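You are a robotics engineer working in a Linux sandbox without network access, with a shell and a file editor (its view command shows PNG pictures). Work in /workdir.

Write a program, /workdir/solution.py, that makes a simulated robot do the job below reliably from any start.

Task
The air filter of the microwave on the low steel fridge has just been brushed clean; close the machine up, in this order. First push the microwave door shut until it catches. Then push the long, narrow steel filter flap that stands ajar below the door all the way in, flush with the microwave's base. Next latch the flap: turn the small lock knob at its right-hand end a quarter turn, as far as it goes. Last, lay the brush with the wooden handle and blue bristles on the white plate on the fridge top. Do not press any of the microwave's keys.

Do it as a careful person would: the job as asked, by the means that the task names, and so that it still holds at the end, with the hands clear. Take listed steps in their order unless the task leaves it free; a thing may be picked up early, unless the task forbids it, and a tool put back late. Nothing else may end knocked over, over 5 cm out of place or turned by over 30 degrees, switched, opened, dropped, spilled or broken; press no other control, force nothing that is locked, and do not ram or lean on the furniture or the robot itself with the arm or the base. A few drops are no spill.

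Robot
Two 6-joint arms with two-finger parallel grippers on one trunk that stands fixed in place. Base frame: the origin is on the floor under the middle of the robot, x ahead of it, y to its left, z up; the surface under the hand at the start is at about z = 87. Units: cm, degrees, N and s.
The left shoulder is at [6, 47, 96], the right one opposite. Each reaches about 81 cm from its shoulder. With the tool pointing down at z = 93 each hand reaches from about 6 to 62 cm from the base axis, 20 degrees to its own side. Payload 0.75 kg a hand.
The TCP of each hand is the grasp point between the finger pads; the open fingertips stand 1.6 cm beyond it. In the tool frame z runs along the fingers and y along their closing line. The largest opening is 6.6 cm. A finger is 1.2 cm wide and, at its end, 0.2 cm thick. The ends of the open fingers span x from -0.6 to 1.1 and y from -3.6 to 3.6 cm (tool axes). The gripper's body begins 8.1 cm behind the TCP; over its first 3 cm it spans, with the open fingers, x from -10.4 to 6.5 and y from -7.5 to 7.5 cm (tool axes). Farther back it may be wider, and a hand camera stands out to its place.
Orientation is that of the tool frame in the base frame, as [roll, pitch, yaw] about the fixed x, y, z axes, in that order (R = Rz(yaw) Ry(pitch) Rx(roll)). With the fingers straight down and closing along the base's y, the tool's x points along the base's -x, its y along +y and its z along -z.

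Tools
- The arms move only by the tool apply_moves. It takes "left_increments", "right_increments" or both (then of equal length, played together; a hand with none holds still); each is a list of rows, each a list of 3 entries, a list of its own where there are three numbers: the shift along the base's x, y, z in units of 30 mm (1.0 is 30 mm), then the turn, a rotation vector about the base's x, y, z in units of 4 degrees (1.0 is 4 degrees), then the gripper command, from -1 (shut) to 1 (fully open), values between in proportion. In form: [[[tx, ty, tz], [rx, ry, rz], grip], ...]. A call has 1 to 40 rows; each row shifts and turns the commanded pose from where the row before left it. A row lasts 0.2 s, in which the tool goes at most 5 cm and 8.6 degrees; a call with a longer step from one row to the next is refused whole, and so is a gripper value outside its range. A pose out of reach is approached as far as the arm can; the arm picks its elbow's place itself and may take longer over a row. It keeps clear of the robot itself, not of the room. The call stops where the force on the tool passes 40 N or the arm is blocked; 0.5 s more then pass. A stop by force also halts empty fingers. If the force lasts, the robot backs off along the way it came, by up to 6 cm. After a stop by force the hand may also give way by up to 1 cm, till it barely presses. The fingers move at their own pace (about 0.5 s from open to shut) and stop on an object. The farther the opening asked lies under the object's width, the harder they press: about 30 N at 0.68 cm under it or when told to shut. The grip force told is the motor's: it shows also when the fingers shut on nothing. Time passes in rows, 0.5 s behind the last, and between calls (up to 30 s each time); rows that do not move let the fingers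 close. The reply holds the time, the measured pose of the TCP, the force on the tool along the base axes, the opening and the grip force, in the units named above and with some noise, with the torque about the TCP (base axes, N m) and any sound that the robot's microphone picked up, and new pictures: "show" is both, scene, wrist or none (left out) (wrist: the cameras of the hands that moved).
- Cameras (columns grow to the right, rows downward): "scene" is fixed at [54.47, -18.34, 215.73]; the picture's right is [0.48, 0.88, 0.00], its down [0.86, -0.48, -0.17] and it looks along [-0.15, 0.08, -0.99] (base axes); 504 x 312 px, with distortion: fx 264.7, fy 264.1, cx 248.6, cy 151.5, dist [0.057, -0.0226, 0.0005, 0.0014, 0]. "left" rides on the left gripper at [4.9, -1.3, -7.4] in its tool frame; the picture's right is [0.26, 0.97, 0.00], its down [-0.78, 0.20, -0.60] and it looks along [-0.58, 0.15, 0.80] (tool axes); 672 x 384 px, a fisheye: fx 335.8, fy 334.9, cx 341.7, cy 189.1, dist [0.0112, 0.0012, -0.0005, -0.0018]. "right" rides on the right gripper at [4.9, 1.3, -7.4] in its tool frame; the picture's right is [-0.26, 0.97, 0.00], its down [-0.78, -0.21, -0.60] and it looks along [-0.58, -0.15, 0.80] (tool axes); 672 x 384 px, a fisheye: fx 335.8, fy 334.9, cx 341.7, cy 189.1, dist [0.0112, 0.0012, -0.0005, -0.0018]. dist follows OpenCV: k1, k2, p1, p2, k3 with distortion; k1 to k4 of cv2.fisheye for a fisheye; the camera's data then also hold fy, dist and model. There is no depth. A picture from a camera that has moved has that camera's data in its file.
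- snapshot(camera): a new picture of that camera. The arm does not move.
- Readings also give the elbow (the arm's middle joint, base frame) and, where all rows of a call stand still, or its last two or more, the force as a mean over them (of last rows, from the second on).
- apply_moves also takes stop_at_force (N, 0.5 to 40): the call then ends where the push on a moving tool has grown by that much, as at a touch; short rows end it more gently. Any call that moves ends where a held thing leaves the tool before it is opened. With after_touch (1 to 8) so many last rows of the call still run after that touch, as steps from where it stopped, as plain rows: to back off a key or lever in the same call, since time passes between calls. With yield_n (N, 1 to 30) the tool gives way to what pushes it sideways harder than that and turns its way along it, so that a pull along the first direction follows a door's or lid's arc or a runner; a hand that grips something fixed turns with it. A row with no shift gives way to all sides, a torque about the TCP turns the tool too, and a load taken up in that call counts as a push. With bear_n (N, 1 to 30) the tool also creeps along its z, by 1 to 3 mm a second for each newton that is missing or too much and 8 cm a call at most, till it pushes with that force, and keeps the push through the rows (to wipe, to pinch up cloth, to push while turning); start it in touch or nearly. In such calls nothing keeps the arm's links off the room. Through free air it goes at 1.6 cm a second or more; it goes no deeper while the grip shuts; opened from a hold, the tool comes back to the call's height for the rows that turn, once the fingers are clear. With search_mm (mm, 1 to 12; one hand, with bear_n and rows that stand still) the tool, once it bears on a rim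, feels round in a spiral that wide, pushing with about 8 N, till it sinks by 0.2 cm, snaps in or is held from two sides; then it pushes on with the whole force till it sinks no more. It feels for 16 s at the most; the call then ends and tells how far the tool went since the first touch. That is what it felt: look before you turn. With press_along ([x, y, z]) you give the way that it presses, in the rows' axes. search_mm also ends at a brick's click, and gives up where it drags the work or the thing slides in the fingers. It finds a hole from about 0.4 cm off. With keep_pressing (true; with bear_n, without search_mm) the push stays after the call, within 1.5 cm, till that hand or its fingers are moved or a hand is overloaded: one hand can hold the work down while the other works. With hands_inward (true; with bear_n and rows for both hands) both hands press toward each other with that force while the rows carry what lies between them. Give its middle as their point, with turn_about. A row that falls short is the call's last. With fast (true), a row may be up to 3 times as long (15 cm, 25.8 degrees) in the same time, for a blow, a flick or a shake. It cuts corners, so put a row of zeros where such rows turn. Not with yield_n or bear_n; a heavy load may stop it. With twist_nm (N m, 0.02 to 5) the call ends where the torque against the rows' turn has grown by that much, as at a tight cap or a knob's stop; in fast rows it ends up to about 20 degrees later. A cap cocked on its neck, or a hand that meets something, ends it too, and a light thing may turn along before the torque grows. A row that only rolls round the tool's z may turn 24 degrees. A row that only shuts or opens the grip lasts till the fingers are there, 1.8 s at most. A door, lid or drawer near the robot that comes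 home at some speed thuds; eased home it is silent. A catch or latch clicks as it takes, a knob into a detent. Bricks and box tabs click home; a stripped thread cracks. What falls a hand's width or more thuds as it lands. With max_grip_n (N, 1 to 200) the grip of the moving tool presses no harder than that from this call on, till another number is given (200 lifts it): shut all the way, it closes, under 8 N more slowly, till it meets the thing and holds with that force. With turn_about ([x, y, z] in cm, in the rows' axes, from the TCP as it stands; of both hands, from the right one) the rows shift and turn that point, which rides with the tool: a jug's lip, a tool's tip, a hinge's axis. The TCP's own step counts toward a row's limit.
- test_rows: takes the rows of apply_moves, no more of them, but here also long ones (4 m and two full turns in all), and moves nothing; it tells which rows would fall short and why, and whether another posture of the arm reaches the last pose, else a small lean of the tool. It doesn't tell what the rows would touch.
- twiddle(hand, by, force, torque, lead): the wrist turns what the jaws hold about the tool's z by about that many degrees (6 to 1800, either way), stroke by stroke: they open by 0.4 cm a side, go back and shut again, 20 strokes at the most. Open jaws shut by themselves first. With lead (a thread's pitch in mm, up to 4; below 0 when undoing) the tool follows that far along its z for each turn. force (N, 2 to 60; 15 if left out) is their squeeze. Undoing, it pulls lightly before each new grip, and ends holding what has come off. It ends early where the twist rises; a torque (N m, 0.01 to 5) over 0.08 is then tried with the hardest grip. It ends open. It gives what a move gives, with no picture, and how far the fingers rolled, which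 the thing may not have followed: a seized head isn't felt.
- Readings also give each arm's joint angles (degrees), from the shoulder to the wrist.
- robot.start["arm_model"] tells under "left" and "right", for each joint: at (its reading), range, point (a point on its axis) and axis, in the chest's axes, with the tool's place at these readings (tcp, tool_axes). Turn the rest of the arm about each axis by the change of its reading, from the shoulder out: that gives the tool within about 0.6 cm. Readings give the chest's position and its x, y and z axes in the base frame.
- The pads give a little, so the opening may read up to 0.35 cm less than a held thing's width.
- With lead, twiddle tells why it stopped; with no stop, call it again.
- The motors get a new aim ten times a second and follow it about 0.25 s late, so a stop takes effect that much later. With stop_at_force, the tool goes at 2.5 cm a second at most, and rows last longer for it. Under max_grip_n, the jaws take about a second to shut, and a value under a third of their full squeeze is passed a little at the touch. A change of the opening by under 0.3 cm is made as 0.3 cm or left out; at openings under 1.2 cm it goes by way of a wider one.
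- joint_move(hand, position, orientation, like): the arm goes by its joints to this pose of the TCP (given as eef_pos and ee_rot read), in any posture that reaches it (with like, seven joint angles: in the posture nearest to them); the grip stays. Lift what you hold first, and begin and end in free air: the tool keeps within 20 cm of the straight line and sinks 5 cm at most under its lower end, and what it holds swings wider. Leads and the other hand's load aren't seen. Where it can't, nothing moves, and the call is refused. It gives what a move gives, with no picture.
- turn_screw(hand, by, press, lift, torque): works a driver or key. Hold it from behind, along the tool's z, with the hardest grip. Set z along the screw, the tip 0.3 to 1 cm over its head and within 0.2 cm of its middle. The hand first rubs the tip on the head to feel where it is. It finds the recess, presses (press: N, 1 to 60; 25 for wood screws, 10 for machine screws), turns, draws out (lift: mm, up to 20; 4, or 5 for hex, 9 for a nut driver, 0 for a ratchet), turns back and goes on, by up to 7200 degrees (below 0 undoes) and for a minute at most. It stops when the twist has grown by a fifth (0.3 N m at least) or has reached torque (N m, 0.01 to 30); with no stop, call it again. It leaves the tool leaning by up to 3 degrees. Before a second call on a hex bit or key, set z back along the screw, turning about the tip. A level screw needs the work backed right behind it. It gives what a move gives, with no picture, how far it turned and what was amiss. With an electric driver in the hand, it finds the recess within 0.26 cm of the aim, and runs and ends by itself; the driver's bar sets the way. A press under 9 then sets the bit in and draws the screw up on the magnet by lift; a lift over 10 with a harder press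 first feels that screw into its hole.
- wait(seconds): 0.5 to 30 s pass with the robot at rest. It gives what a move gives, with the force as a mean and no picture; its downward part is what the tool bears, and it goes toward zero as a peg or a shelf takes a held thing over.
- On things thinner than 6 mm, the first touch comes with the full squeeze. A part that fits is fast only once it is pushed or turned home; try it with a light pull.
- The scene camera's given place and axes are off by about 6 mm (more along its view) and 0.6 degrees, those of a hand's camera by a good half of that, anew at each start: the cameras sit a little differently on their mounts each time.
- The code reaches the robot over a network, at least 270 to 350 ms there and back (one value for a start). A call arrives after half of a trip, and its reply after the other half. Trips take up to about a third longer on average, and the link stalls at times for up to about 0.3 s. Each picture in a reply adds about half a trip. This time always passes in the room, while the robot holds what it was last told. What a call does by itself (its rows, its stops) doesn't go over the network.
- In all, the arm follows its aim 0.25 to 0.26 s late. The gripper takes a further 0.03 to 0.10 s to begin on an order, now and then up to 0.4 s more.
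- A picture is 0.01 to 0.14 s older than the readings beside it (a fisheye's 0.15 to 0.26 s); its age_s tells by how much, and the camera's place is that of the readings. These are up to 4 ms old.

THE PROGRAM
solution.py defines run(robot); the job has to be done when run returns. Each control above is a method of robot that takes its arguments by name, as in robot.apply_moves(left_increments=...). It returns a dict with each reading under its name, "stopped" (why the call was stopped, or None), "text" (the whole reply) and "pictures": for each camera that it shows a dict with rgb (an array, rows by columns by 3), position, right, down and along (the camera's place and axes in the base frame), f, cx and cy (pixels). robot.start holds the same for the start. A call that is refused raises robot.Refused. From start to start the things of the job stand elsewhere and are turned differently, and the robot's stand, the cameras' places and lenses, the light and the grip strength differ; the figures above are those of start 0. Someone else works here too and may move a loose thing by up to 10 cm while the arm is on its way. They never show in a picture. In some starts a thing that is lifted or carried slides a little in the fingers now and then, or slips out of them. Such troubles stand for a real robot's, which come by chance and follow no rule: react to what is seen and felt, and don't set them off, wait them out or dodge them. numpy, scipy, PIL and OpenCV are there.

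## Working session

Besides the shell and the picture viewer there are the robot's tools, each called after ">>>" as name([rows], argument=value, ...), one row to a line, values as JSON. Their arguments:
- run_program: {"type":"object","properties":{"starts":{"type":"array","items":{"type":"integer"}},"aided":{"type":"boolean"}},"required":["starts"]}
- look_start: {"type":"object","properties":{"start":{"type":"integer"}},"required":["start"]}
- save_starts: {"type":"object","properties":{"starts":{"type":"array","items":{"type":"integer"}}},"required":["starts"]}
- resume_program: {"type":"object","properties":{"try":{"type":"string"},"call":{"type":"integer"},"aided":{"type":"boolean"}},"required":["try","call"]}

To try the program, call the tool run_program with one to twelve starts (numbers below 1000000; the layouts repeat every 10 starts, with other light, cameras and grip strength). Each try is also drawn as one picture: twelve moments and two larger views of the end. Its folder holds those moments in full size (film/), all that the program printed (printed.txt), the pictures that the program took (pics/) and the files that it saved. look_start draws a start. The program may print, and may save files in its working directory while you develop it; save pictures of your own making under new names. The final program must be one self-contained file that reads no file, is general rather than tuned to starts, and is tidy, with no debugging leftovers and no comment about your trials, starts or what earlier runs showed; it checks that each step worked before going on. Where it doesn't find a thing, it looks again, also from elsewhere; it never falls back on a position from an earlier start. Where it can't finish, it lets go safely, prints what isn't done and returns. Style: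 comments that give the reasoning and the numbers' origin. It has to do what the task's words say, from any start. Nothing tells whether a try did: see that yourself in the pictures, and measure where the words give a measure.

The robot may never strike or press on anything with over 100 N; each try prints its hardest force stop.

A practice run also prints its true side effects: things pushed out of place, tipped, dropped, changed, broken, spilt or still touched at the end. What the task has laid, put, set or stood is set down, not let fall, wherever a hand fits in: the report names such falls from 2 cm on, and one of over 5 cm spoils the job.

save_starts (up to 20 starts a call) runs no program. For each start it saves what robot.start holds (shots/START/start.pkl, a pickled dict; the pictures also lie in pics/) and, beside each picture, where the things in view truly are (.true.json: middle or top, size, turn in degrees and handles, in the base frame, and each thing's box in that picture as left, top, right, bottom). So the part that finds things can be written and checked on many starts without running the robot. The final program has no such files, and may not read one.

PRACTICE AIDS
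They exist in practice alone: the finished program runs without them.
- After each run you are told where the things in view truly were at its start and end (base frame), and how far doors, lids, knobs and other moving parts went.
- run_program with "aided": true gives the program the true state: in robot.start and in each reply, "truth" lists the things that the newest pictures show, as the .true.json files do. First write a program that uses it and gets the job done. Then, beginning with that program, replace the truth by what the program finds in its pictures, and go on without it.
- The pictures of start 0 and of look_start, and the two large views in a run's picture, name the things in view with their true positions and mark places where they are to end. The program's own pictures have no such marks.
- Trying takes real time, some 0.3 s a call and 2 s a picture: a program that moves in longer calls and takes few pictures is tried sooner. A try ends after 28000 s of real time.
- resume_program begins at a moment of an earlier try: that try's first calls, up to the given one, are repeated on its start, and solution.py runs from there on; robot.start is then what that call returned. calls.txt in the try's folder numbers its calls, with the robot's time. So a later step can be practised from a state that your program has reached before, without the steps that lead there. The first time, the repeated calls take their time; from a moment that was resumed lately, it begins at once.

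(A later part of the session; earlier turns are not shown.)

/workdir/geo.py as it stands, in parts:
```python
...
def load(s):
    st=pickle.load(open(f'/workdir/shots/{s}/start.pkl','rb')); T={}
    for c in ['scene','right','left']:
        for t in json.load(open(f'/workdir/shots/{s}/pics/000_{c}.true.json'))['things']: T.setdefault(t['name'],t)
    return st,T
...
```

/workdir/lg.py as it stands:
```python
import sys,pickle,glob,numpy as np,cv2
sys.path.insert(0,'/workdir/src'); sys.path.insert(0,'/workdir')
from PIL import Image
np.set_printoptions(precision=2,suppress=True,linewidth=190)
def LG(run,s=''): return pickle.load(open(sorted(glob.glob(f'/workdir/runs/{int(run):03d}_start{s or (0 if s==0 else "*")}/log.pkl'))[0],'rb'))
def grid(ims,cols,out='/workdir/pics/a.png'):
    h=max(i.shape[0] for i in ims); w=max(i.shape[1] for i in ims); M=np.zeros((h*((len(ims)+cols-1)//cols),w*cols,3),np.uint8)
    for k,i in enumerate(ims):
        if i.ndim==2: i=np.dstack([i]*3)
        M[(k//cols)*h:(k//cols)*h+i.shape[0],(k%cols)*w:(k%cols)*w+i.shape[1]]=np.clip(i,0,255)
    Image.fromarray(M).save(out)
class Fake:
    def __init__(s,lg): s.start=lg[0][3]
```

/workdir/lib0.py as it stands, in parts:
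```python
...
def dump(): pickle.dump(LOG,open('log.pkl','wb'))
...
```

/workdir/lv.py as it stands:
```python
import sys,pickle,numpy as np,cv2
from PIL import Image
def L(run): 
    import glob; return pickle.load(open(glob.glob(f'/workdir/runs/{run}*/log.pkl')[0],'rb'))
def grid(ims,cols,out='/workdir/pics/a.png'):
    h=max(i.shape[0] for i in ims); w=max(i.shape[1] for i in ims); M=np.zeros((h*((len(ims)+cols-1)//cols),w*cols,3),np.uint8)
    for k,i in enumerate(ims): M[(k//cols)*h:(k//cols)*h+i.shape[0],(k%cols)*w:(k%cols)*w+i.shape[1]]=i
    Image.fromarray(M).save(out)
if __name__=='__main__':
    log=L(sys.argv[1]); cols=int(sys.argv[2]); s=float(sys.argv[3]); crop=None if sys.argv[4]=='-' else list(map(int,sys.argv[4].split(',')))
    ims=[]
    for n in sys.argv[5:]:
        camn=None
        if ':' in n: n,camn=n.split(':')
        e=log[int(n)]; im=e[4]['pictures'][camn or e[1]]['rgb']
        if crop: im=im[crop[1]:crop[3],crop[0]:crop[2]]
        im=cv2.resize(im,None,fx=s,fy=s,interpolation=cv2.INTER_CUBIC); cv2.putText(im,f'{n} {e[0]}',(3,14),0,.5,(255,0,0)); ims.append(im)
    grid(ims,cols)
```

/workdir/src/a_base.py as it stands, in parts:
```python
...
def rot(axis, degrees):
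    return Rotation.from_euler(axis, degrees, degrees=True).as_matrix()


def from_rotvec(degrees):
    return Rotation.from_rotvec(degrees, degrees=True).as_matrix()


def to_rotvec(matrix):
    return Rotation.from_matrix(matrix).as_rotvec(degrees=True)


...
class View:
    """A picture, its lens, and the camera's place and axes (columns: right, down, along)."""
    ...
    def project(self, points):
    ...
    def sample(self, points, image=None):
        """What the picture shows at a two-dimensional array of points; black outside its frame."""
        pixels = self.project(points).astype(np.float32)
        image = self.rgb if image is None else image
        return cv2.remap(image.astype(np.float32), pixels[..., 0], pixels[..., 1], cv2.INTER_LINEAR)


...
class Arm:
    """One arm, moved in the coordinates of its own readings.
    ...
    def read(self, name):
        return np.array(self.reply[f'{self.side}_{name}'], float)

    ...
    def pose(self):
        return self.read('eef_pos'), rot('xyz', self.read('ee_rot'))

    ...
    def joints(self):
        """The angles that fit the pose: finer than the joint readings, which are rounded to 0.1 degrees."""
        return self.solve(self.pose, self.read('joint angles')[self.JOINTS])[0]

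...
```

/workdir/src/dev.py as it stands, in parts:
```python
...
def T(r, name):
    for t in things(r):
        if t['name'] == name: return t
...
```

```bash
cd /workdir && cat > src/b_keys.py <<'E'


# ---------------------------------------------------------------- the microwave's keypad

# The machine's frame has its origin on the axis of the shut flap's knob, in the plane of the keys;
# x points into the machine, y to the left, z up. Its dimensions (cm) were measured on the machine.
DIGIT_KEYS = [(y, 10.4 + 3.53 * row, 2.03, 3.28) for row in range(5) for y in (1.3, 3.55)]  # y, z, width, height
WHITE_KEYS = [(2.425, 7.6, 4.28, 1.8), (5.8, 7.6, 2.03, 1.8), (5.8, 16.3, 2.03, 2.25)] \
    + [(5.8, 19.1 + 2.035 * row, 2.03, 1.8) for row in range(4)]
GREEN_KEY, RED_KEY = np.array([0, 5.8, 10.2]), np.array([0, 5.8, 13.5])
PAD_LEFT, PAD_TOP, PAD_SIZE = 9.5, 29.0, (12, 25)  # a margin of over 2 cm round the keys
PIXELS = 16  # to the cm, in flattened pictures: a little finer than the camera resolves at 25 cm


def pad_grid():
    v, u = np.mgrid[:PAD_SIZE[1] * PIXELS, :PAD_SIZE[0] * PIXELS]
    return np.stack([0.0 * u, PAD_LEFT - u / PIXELS, PAD_TOP - v / PIXELS], -1)


def pad_drawing():
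    """The keypad in the red channel: white keys on blue, each digit white in a blue disc."""
    _, y, z = np.moveaxis(pad_grid(), -1, 0)
    inside = lambda depth: np.clip(depth * PIXELS + 0.5, 0, 1)
    drawing = sum(inside(w / 2 - abs(y - ky)) * inside(h / 2 - abs(z - kz)) for ky, kz, w, h in DIGIT_KEYS + WHITE_KEYS)
    for ky, kz, _, _ in DIGIT_KEYS:
        drawing -= 0.85 * inside(0.84 - np.hypot(y - ky, z - kz - 0.45))
        drawing += 0.6 * inside(0.3 - np.hypot(y - ky, (z - kz - 0.45) / 1.5))
    return cv2.GaussianBlur(drawing.astype(np.float32), (0, 0), 1.0)


def peak(score):
    """The highest score and its place (column, row) to a fraction of a pixel; score 0 if on the border."""
    j, i = np.unravel_index(score.argmax(), score.shape)
    if not (0 < i < score.shape[1] - 1 and 0 < j < score.shape[0] - 1):
        return 0.0, np.zeros(2)
    vertex = lambda a, b, c: (a - c) / (2 * (a - 2 * b + c) - 1e-9)
    return score[j, i], np.array([i + vertex(*score[j, i - 1:i + 2]), j + vertex(*score[j - 1:j + 2, i])])


def match_keys(view, reach):
    """Pairs of a key's place and its pixel, sought within `reach` cm of where the view expects it."""
    flat, drawing, m = view.sample(pad_grid()), pad_drawing(), int(reach * PIXELS)
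    hidden = flat.max(2) < 0.4 * np.percentile(flat.max(2), 90)  # behind a finger or out of the frame
    pairs = []
    for y, z, w, h in DIGIT_KEYS + WHITE_KEYS:
        u0, u1 = (round((PAD_LEFT - y + s * (w / 2 + 0.2)) * PIXELS) for s in (-1, 1))
        v0, v1 = (round((PAD_TOP - z + s * (h / 2 + 0.2)) * PIXELS) for s in (-1, 1))
        score, place = peak(cv2.matchTemplate(flat[v0 - m:v1 + m + 1, u0 - m:u1 + m + 1, 0].copy(),
                                              drawing[v0:v1 + 1, u0:u1 + 1], cv2.TM_CCOEFF_NORMED))
        du, dv = np.round(place - m).astype(int)
        if score > 0.6 and hidden[v0 + dv:v1 + dv, u0 + du:u1 + du].mean() < 0.04:
            pairs.append(([0, y, z], view.project(np.r_[0, [y, z] - (place - m) / PIXELS])))
    return pairs


def balanced_hsv(rgb):
    """Hue in degrees, saturation and value, with the colour cast taken out: most of the kitchen is grey."""
    rgb = cv2.GaussianBlur(rgb.astype(np.float32), (0, 0), 0.7) + 1
    lit = rgb[(rgb.min(2) > 60) & (rgb.max(2) < 245)]
    cast = np.median(lit / lit.mean(1, keepdims=True), 0) if len(lit) else 1
    return np.moveaxis(cv2.cvtColor((rgb / cast).astype(np.float32), cv2.COLOR_RGB2HSV), -1, 0)


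def blobs(mask, least):
    """The pixels (column, row) of each connected patch of at least `least` pixels."""
    n, labels, stats, _ = cv2.connectedComponentsWithStats(mask.astype(np.uint8))
    return [np.argwhere(labels == k)[:, ::-1] for k in range(1, n) if stats[k, cv2.CC_STAT_AREA] >= least]


def colour_key_pairs(rgb):
    """Pixels of each green patch and red patch that lie side by side, as START and STOP do."""
    hue, saturation, value = balanced_hsv(rgb)
    vivid = (saturation > 0.3) & (value > 60)
    patches = []
    for mask in (vivid & (abs(hue - 110) < 35), vivid & ((hue < 12) | (hue > 335))):
        hulls = [cv2.moments(cv2.convexHull(b.astype(np.int32))) for b in blobs(mask, 30)]
        patches.append([(np.array([m['m10'], m['m01']]) / m['m00'], m['m00']) for m in hulls if m['m00'] > 20])
    return [(g, r) for g, g_area in patches[0] for r, r_area in patches[1]
            if 0.4 < g_area / r_area < 2.5 and 0.7 < np.linalg.norm(g - r) / np.sqrt(g_area) < 2.5]
E
cat > t_pnp.py <<'E'
from lg import *
exec(open('src/a_base.py').read()+open('src/b_keys.py').read())
def pnp(pic,O):
    v0=View(pic)
    mk=lambda x:View(pic,v0.place-O+x[:3],from_rotvec(x[3:])@v0.axes)
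    for g,r in colour_key_pairs(v0.rgb):
        pairs=[(GREEN_KEY,g),(RED_KEY,r)]; x=np.zeros(6)
        for reach in(.9,.9,.5,.3,0):
            P=np.array([p[0] for p in pairs]); uv=np.array([p[1] for p in pairs])
            s=least_squares(lambda x:np.r_[(mk(x).project(P)-uv).ravel()/.4,x[:3]/5,x[3:]/4],x,loss='soft_l1'); x=s.x
            if not reach: break
            pairs=match_keys(mk(x),reach)
            if len(pairs)<4: break
        if len(pairs)>=4: return mk(x),len(pairs),np.sqrt(np.mean(s.fun[:-6]**2))*.4,np.sqrt(np.diag(np.linalg.inv(s.jac.T@s.jac)))
if __name__=='__main__':
  OUT={}
  for s in(0,3,6):
    lg=LG(7,s); O=np.array([t for t in lg[0][3]['truth'] if t['name']=='microwave door'][0]['pivot'])-[1.15,52.1,-1.6]; a=Arm(Fake(lg),'right'); OUT[s]=[]
    for i,e in enumerate(lg):
        if e[1]=='apply_moves': a.reply=e[3]
        if e[1]=='snapshot' and 'right' in e[3]['pictures']:
            pic=e[3]['pictures']['right']; r=pnp(pic,O)
            if not r: print(s,i,'none',len(colour_key_pairs(pic['rgb']))); continue
            v,n,rms,sd=r; v0=View(pic); W=v.axes@v0.axes.T; tcp=v.place+O+W@(a.pose[0]-v0.place)
            print(s,i,n,'%.2f'%rms,a.joints.round(0),'dP',tcp-a.pose[0],'w',to_rotvec(W),'sd',sd[3:],'cam moved',np.round(np.linalg.norm(a.pose[1].T@(v0.place-a.pose[0])-[4.87,1.29,-7.44]),2))
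            OUT[s].append((i,a.joints,v.place+O,v.axes,v0.place,v0.axes,sd,O))
  pickle.dump(OUT,open('pnp7.pkl','wb'))
E
python3 t_pnp.py
```

```text
0 4 17 0.15 [ 85. -34. 126. -51.  64.  72.] dP [-0.24  1.87  0.76] w [ 1.72 -3.14 -0.54] sd [0.23 0.45 0.7 ] cam moved 0.06
0 16 none 1
0 20 17 0.36 [ 69.   4. 109. -62.  52.  93.] dP [-0.08  1.76  0.54] w [ 0.84 -3.08  1.28] sd [0.07 0.23 0.67] cam moved 0.07
0 24 14 0.39 [ 68.  15.  98. -61.  60.  97.] dP [0.07 1.59 0.53] w [ 0.73 -3.63  2.57] sd [0.08 0.24 0.55] cam moved 0.07
0 28 10 0.34 [ 68.  15.  98. -62.  59.  68.] dP [-0.01  1.63  0.38] w [ 0.95 -3.91  1.89] sd [0.1  0.32 0.95] cam moved 0.05
0 32 11 0.29 [ 68.  14. 103. -61.  58. 100.] dP [0.16 1.65 0.4 ] w [ 0.78 -4.03  2.34] sd [0.09 0.38 0.73] cam moved 0.12
0 36 17 0.27 [ 77.  14. 106. -68.  66. 112.] dP [0.   1.7  0.54] w [ 1.28 -3.33  3.17] sd [0.08 0.3  0.64] cam moved 0.03
0 40 17 0.28 [ 77.  14. 106. -68.  66.  81.] dP [-0.05  1.77  0.39] w [ 1.38 -3.3   2.78] sd [0.08 0.31 0.64] cam moved 0.07
0 44 16 0.25 [ 52. -10. 122. -33.  23.  42.] dP [-0.29  1.42  0.08] w [ 0.01 -2.47  0.84] sd [0.12 0.19 0.37] cam moved 0.07
0 48 15 0.29 [ 73.  26.  71. -56.  84.  95.] dP [0.01 1.12 0.86] w [ 1.14 -3.37  2.96] sd [0.14 0.3  0.58] cam moved 0.03
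0 52 none 1
0 55 none 0
0 59 14 0.40 [ 68.  15.  98. -61.  60.  97.] dP [0.05 1.6  0.5 ] w [ 0.58 -3.62  2.5 ] sd [0.08 0.24 0.55] cam moved 0.13
0 63 17 0.21 [ 81. -11. 138. -79.  51. 115.] dP [-0.42  2.23  0.25] w [ 1.64 -2.76  1.84] sd [0.15 0.41 0.71] cam moved 0.08
0 67 none 0
0 71 14 0.39 [ 68.  14.  98. -62.  59.  98.] dP [0.05 1.57 0.53] w [ 0.64 -3.56  2.59] sd [0.08 0.24 0.55] cam moved 0.12
3 4 17 0.15 [ 85. -33. 126. -51.  64.  71.] dP [-0.32  1.23  0.67] w [-0.45 -2.96  1.04] sd [0.23 0.45 0.67] cam moved 0.08
3 14 none 1
3 18 17 0.37 [ 69.   2. 109. -62.  52.  92.] dP [-0.26  1.26  0.54] w [-1.26 -2.28  1.53] sd [0.07 0.24 0.7 ] cam moved 0.09
3 22 13 0.40 [ 68.  15.  98. -62.  60.  98.] dP [-0.06  0.99  0.49] w [-1.4 -2.5  3.4] sd [0.08 0.27 0.63] cam moved 0.08
3 26 10 0.36 [ 68.  15.  98. -61.  60.  67.] dP [-0.12  1.15  0.42] w [-1.17 -2.92  2.53] sd [0.1  0.32 0.93] cam moved 0.12
3 28 11 0.31 [ 68.  14. 102. -61.  58. 100.] dP [0.01 1.08 0.37] w [-1.24 -2.86  2.9 ] sd [0.09 0.38 0.75] cam moved 0.1
3 32 17 0.28 [ 77.  14. 106. -68.  65. 112.] dP [-0.15  1.08  0.47] w [-1.14 -1.98  3.4 ] sd [0.08 0.31 0.66] cam moved 0.06
3 36 17 0.28 [ 77.  14. 106. -68.  65.  82.] dP [-0.16  1.29  0.41] w [-1.08 -2.13  3.04] sd [0.07 0.31 0.64] cam moved 0.08
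3 40 17 0.27 [ 52. -11. 123. -34.  23.  42.] dP [-0.27  0.99  0.38] w [-1.29 -3.11  1.93] sd [0.13 0.19 0.33] cam moved 0.18
3 44 16 0.34 [ 73.  26.  72. -55.  84.  95.] dP [-0.17  0.58  0.72] w [-1.02 -1.57  4.06] sd [0.13 0.28 0.62] cam moved 0.03
3 48 13 0.20 [ 66.   2.  83. -34.  72.  60.] dP [0.4  0.83 0.76] w [-1.28 -1.42  0.83] sd [0.12 0.43 0.74] cam moved 0.05
3 52 none 0
3 54 14 0.41 [ 68.  15.  98. -62.  60.  98.] dP [-0.08  1.01  0.52] w [-1.37 -2.39  3.1 ] sd [0.08 0.24 0.55] cam moved 0.09
3 58 none 1
3 62 none 0
3 66 14 0.41 [ 68.  15.  98. -61.  60.  98.] dP [-0.1   1.03  0.5 ] w [-1.34 -2.4   3.14] sd [0.08 0.23 0.56] cam moved 0.06
6 4 17 0.14 [ 86. -35. 126. -51.  64.  72.] dP [-0.05  0.31 -0.15] w [ 1.82  1.81 -2.52] sd [0.22 0.6  1.01] cam moved 0.22
6 19 15 0.24 [ 63. -14. 120. -62.  46.  82.] dP [0.04 0.21 0.03] w [ 2.3   1.58 -3.66] sd [0.15 0.5  0.93] cam moved 0.1
6 23 17 0.38 [ 58.  -0. 113. -63.  43.  87.] dP [ 0.26 -0.15 -0.09] w [ 2.37  0.96 -2.83] sd [0.08 0.22 0.64] cam moved 0.1
6 27 11 0.38 [ 58.  11. 103. -63.  51.  94.] dP [ 0.31 -0.36 -0.16] w [ 2.44  0.06 -1.56] sd [0.09 0.32 0.67] cam moved 0.12
6 31 10 0.36 [ 58.  11. 103. -63.  51.  64.] dP [ 0.36 -0.22 -0.12] w [ 2.47 -0.14 -2.46] sd [0.13 0.48 0.8 ] cam moved 0.06
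6 35 8 0.29 [ 58.  10. 108. -63.  49.  96.] dP [ 0.39 -0.34 -0.25] w [ 2.43 -0.32 -1.19] sd [0.13 0.61 1.13] cam moved 0.14
6 38 17 0.28 [ 68.   9. 114. -74.  57. 112.] dP [ 0.36 -0.4  -0.15] w [ 2.36  0.55 -1.31] sd [0.08 0.29 0.62] cam moved 0.12
6 42 16 0.28 [ 68.   9. 114. -73.  57.  81.] dP [ 0.44 -0.29 -0.14] w [ 2.33  0.35 -1.64] sd [0.09 0.31 0.65] cam moved 0.09
6 46 16 0.25 [ 37. -11. 122.  -5.  18.   7.] dP [ 0.28 -0.09  0.05] w [ 2.22  1.21 -2.41] sd [0.14 0.18 0.34] cam moved 0.13
6 50 17 0.37 [ 65.  21.  81. -56.  76.  93.] dP [ 0.11 -0.57 -0.17] w [ 2.27  0.79 -0.06] sd [0.09 0.23 0.5 ] cam moved 0.08
6 54 15 0.23 [ 55.  -1.  88. -29.  66.  50.] dP [ 0.33 -0.05  0.1 ] w [ 1.92  1.96 -2.53] sd [0.1  0.31 0.68] cam moved 0.1
6 58 none 0
6 62 12 0.38 [ 58.  11. 103. -63.  51.  94.] dP [ 0.31 -0.39 -0.17] w [ 2.37  0.24 -1.38] sd [0.08 0.3  0.7 ] cam moved 0.09
6 66 none 0
6 70 none 0
```

```bash
cd /workdir && cat > t_ba.py <<'E'
from t_pnp import *
D=pickle.load(open('pnp7.pkl','rb')); obs=[]; keys=[k[:2] for k in DIGIT_KEYS+WHITE_KEYS]
for s in D:
    lg=LG(7,s)
    for i,q,pl,ax,p0,a0,sd,O in D[s]:
        pic=lg[i][3]['pictures']['right']; v=View(pic,pl-O,ax); pr=match_keys(v,.3)
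        obs.append((v,[keys.index(tuple(p[0][1:])) for p in pr],np.array([p[1] for p in pr]),a0))
K0=np.c_[np.zeros(17),keys]
def f(x):
    K=K0+x[:51].reshape(17,3); r=[x[:51]/np.tile([.01,.1,.1],17)*.2]
    for n,(v,idx,uv,a0) in enumerate(obs):
        y=x[51+6*n:57+6*n]; r.append((View(v.picture,v.place+y[:3],from_rotvec(y[3:])@v.axes).project(K[idx])-uv).ravel())
    return np.concatenate(r)
s=least_squares(f,np.zeros(51+6*len(obs)),max_nfev=8); print(np.sqrt(np.mean(s.fun[51:]**2))); np.set_printoptions(precision=3)
print(np.c_[K0,s.x[:51].reshape(17,3)]); print(np.array([to_rotvec(from_rotvec(s.x[54+6*n:57+6*n])@o[0].axes@o[3].T) for n,o in enumerate(obs)]).round(1).T)
v=obs[1][0]; fl=v.sample(pad_grid()); d=pad_drawing()
grid([cv2.resize(x,None,fx=2.5,fy=2.5) for x in (fl,d*255,np.dstack([fl[...,0],d*255,d*255]))],3)
E
python3 t_ba.py
```

```text
0.04029028110483456
[[ 0.     1.3   10.4   -0.002 -0.016  0.029]
 [ 0.     3.55  10.4    0.003  0.001  0.032]
 [ 0.     1.3   13.93  -0.    -0.019  0.016]
 [ 0.     3.55  13.93   0.    -0.004  0.022]
 [ 0.     1.3   17.46  -0.001 -0.021  0.002]
 [ 0.     3.55  17.46   0.002 -0.003  0.006]
 [ 0.     1.3   20.99  -0.001 -0.03  -0.005]
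 [ 0.     3.55  20.99   0.002 -0.011 -0.001]
 [ 0.     1.3   24.52  -0.002 -0.033 -0.011]
 [ 0.     3.55  24.52  -0.    -0.012 -0.006]
 [ 0.     2.425  7.6    0.003 -0.003 -0.015]
 [ 0.     5.8    7.6   -0.004  0.031 -0.008]
 [ 0.     5.8   16.3   -0.     0.03   0.019]
 [ 0.     5.8   19.1   -0.003  0.026 -0.057]
 [ 0.     5.8   21.135  0.     0.024 -0.03 ]
 [ 0.     5.8   23.17   0.     0.02  -0.01 ]
 [ 0.     5.8   25.205  0.001  0.02   0.018]]
[[ 1.8  0.8  0.7  0.8  0.7  1.3  1.4 -0.1  0.9  0.6  1.5  0.6 -0.3 -1.3 -1.4 -1.3 -1.3 -1.1 -1.1 -1.3 -1.1 -1.1 -1.4 -1.3  1.9  2.4  2.3  2.3  2.3  2.3  2.4  2.3  2.1  2.3  2.1  2.3]
 [-3.2 -2.9 -3.2 -3.1 -3.1 -2.9 -2.8 -2.3 -3.8 -3.2 -2.2 -3.1 -3.  -2.1 -2.  -2.1 -1.9 -1.6 -1.7 -3.  -1.7 -2.4 -1.9 -1.9  1.7  1.4  1.2  0.9  0.8  0.9  1.   0.9  1.4  0.8  1.3  0.9]
 [ 0.7  2.1  2.2  2.1  2.4  2.9  3.   1.7  1.6  2.2  2.9  2.3  2.3  2.7  3.1  3.   3.2  3.3  3.4  2.8  2.7  1.7  3.   3.  -0.9 -2.  -1.9 -1.6 -1.7 -1.6 -1.4 -1.6 -1.6 -1.  -1.6 -1.5]]
```

View /workdir/pics/a.png

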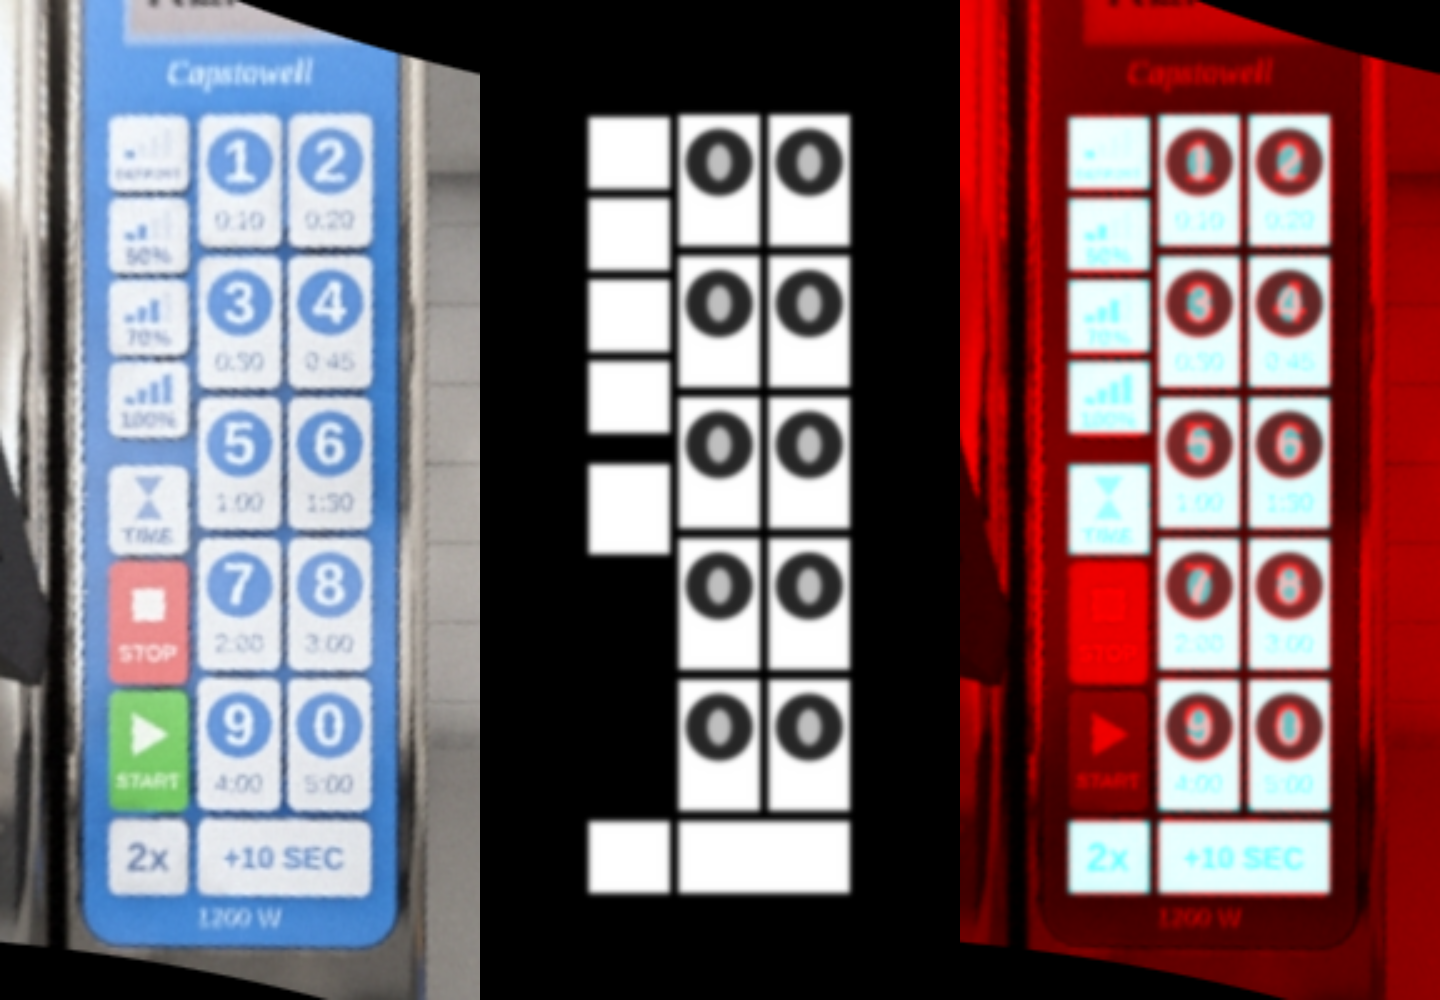

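```bash
cd /workdir && python3 - <<'E'
s=open('src/b_keys.py').read()
s=s.replace("[(y, 10.4 + 3.53 * row, 2.03, 3.28) for row in range(5) for y in (1.3, 3.55)]","[(y, 10.43 + 3.52 * row, 2.03, 3.28) for row in range(5) for y in (1.276, 3.544)]")
s=s.replace("[(2.425, 7.6, 4.28, 1.8), (5.8, 7.6, 2.03, 1.8), (5.8, 16.3, 2.03, 2.25)]","[(2.42, 7.585, 4.28, 1.8), (5.83, 7.59, 2.03, 1.8), (5.83, 16.32, 2.03, 2.25)]")
s=s.replace("[(5.8, 19.1 + 2.035 * row, 2.03, 1.8) for row in range(4)]","[(5.823, 19.043 + 2.06 * row, 2.03, 1.8) for row in range(4)]")
open('src/b_keys.py','w').write(s)
E
cat > t_mount.py <<'E'
from lg import *
import lv
exec(open('src/a_base.py').read()+open('src/b_keys.py').read())
sets=[]
for s in(0,3,6):
    lg=LG(7,s); sets.append((lg[0][3],[e[3]['pictures']['right'] for e in lg if 'right' in e[3]['pictures']]))
lg=lv.L('004'); sets.append((pickle.load(open('shots/5/start.pkl','rb')),[lg[i][4]['pictures']['right'] for i in (0,14,15,16,17,18,21,22,23)]))
lg=lv.L('003'); sets.append((pickle.load(open('shots/1/start.pkl','rb')),[lg[i][4]['pictures']['right'] for i in (0,21,22)]))
def prep(st,pics):
    v=View(st['pictures']['right']); P=np.array(st['right_eef_pos']); R=rot('xyz',st['right_ee_rot'])
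    v=View(pics[0],R.T@(v.place-P),R.T@v.axes)
    b=np.max([cv2.GaussianBlur(p['rgb'].max(2),(0,0),.7) for p in pics+[st['pictures']['right']]],0); return v,b
def sdf(b):
    d=(b<.6*np.median(b)).astype(np.uint8)
    return cv2.distanceTransform(1-d,cv2.DIST_L2,5)-cv2.distanceTransform(d,cv2.DIST_L2,5)
def outline(p,n=1.5):
    s1,s2,s3,lo,hi=p; L=[]
    for side in(-1,1):
        a=np.array([lo,side*3.3,1.6]); b=np.array([hi,side*3.3,1.6])
        L+=[np.linspace(a,b,8)[1:-1],np.linspace(b,b+np.array([-s1,0,-1])*n,7)[1:],np.linspace(a,a+np.array([s2,side*s3,-1])*n,7)[1:]]
    return np.vstack(L)
def res(v,D,m,p):
    uv=v.project(outline(p)-m); return map_coordinates(D,[uv[:,1],uv[:,0]],order=1,mode='nearest')
S=[prep(*x) for x in sets]; Ds=[sdf(b) for v,b in S]; p=np.array([.19,.29,.4,.86,-.17]); ms=[]
for (v,b),D in zip(S,Ds):
    print(v.place,np.median(b)); ms.append(least_squares(lambda m:res(v,D,m,p),np.zeros(3),loss='soft_l1').x)
f=lambda x:np.concatenate([res(v,D,x[4+3*i:7+3*i],np.r_[x[:3],.86,x[3]]) for i,((v,b),D) in enumerate(zip(S,Ds))])
s=least_squares(f,np.r_[.19,.29,.4,-.17,np.ravel(ms)],loss='soft_l1'); M=s.x[4:].reshape(-1,3); print(s.x[:4]); print(M); r=s.fun.reshape(len(S),-1); print(r.mean(0)); print(r.std(1))
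p=np.r_[s.x[:3],.86,s.x[3]]; ims=[]
for (v,b),m in zip(S,M):
    im=cv2.resize(np.dstack([b]*3),None,fx=2,fy=2)
    for u,w in v.project(outline(p)-m): cv2.circle(im,(int(u*2+1),int(w*2+1)),1,(255,0,0),-1)
    ims.append(im[130:480,320:1120])
grid(ims,2)
E
python3 t_mount.py
```

```text
[ 4.91  1.27 -7.44] 216.0
[ 4.86  1.33 -7.42] 223.0
[ 4.8   1.26 -7.45] 249.0
[ 4.91  1.28 -7.42] 206.0
[ 4.85  1.35 -7.43] 191.0
[ 0.18  0.19  0.45 -0.17]
[[-0.09  0.23  0.23]
 [-0.22 -0.09  0.18]
 [-0.01 -0.2   0.1 ]
 [-0.27 -0.16  0.42]
 [ 0.15 -0.46  0.05]]
[ 0.49  0.43  0.28  0.36  0.22  0.39  0.24 -0.1  -0.3  -0.64 -0.81 -0.85  0.61  0.51  0.49  0.67  0.51  0.78 -0.56 -0.97 -0.48 -0.92 -1.28 -0.79  0.09  0.45  0.89  1.03  1.46  1.72 -0.4
 -0.32 -0.37 -0.56 -0.47 -0.83]
[0.99 0.72 0.61 1.07 1.1 ]
```

View /workdir/pics/a.png

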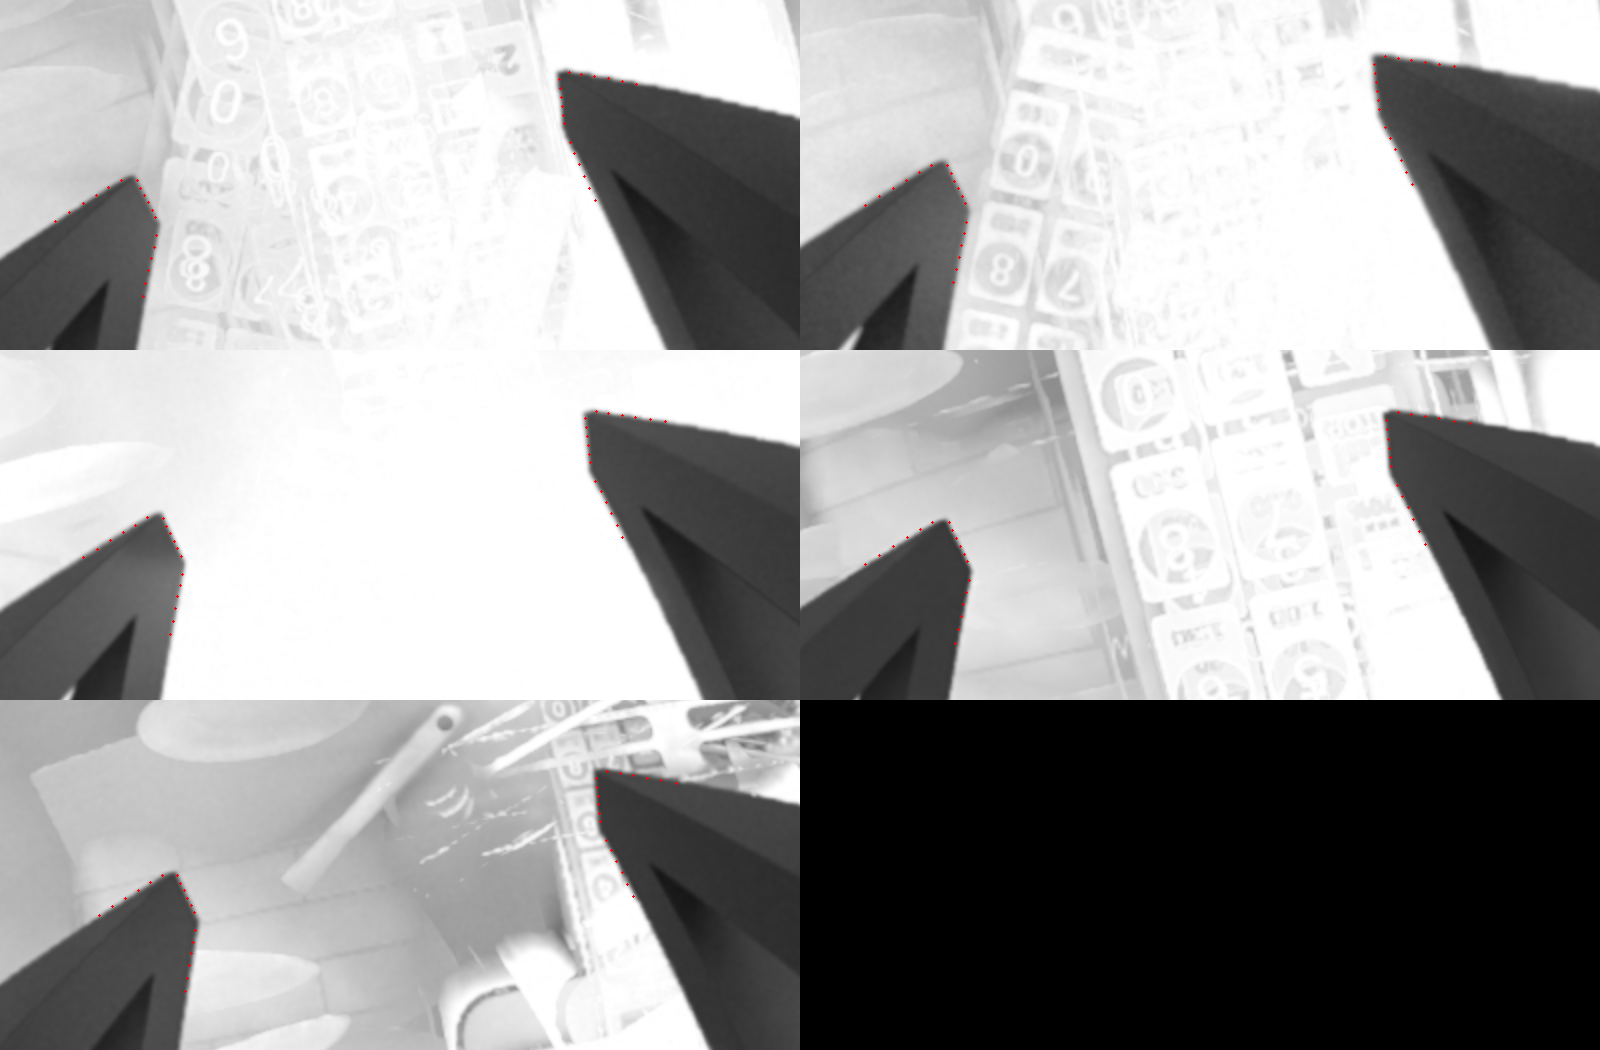

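```bash
cd /workdir && cat >> t_mount.py <<'E'
def outline(p,w,n=1.5):
    s1,s2,s3,hi,s4,g=p; L=[]
    for side in(-1,1):
        a=np.array([.86,side*(w/2+g),1.6]); b=np.array([hi,side*(w/2+g),1.6])
        L+=[np.linspace(a,b,8)[1:-1],np.linspace(b,b+np.array([-s1,side*s4,-1])*n,7)[1:],np.linspace(a,a+np.array([s2,side*s3,-1])*n,7)[1:]]
    return np.vstack(L)
def res(v,D,m,p,w):
    uv=v.project(outline(p,w)-m); return map_coordinates(D,[uv[:,1],uv[:,0]],order=1,mode='nearest')
def sdf2(b):
    b=cv2.GaussianBlur(b.astype(np.float32),(0,0),.5); k=np.ones((9,9)); lo=cv2.erode(b,k); hi=cv2.dilate(b,k)
    D=sdf(b); fine=((b-lo)/(hi-lo+1)-.5)*3
    return np.where(abs(D)<2.5,fine,D)
l2=lv.L('002'); l3=lv.L('003')
ex=[(3,l2[5][4]),(3,l2[4][4]),(4,l3[23][4]),(4,l3[24][4]),(4,l3[22][4])]
ex=[(k,r['right_grip_width'],r['pictures']['right']['rgb'].max(2)) for k,r in ex]; De=[sdf2(b) for k,w,b in ex]; Ds=[sdf2(b) for v,b in S]
f=lambda x:np.concatenate([res(v,D,x[6+3*i:9+3*i],x[:6],6.6) for i,((v,b),D) in enumerate(zip(S,Ds))]+[res(S[k][0],D,x[6+3*k:9+3*k],x[:6],w) for (k,w,b),D in zip(ex,De)])
s=least_squares(f,np.r_[.18,.19,.45,-.17,0,0,M.ravel()],loss='cauchy',f_scale=.7); M=s.x[6:].reshape(-1,3); print(s.x[:6]); print(M); r=s.fun.reshape(10,-1); print(r[:5].mean(0)); print(np.median(abs(r),1)); ims=[]
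for k,w,b in ex:
    im=cv2.resize(np.dstack([b]*3),None,fx=2,fy=2)
    for u,w in S[k][0].project(outline(s.x[:6],w)-M[k]): cv2.circle(im,(int(u*2+1),int(w*2+1)),1,(255,0,0),-1)
    ims.append(im[130:480,320:1120])
grid(ims,2)
E
python3 t_mount.py | tail -10
```

```text
[0.99 0.72 0.61 1.07 1.1 ]
[ 0.33  0.12  0.71 -0.19  0.09 -0.  ]
[[-0.08  0.24  0.21]
 [-0.22 -0.08  0.13]
 [-0.   -0.19  0.08]
 [-0.24 -0.13  0.38]
 [ 0.18 -0.45  0.  ]]
[ 0.11  0.16  0.08  0.08  0.01  0.03  0.06 -0.08 -0.14 -0.17 -0.23 -0.33  0.2   0.1  -0.01 -0.05 -0.15 -0.29  0.   -0.12 -0.07 -0.12 -0.18 -0.27  0.12  0.38  0.34  0.3   0.4   0.53 -0.63
 -0.44 -0.57 -0.32 -0.33 -0.36]
[0.2  0.12 0.11 0.38 0.31 0.31 0.38 0.33 0.24 0.35]
```

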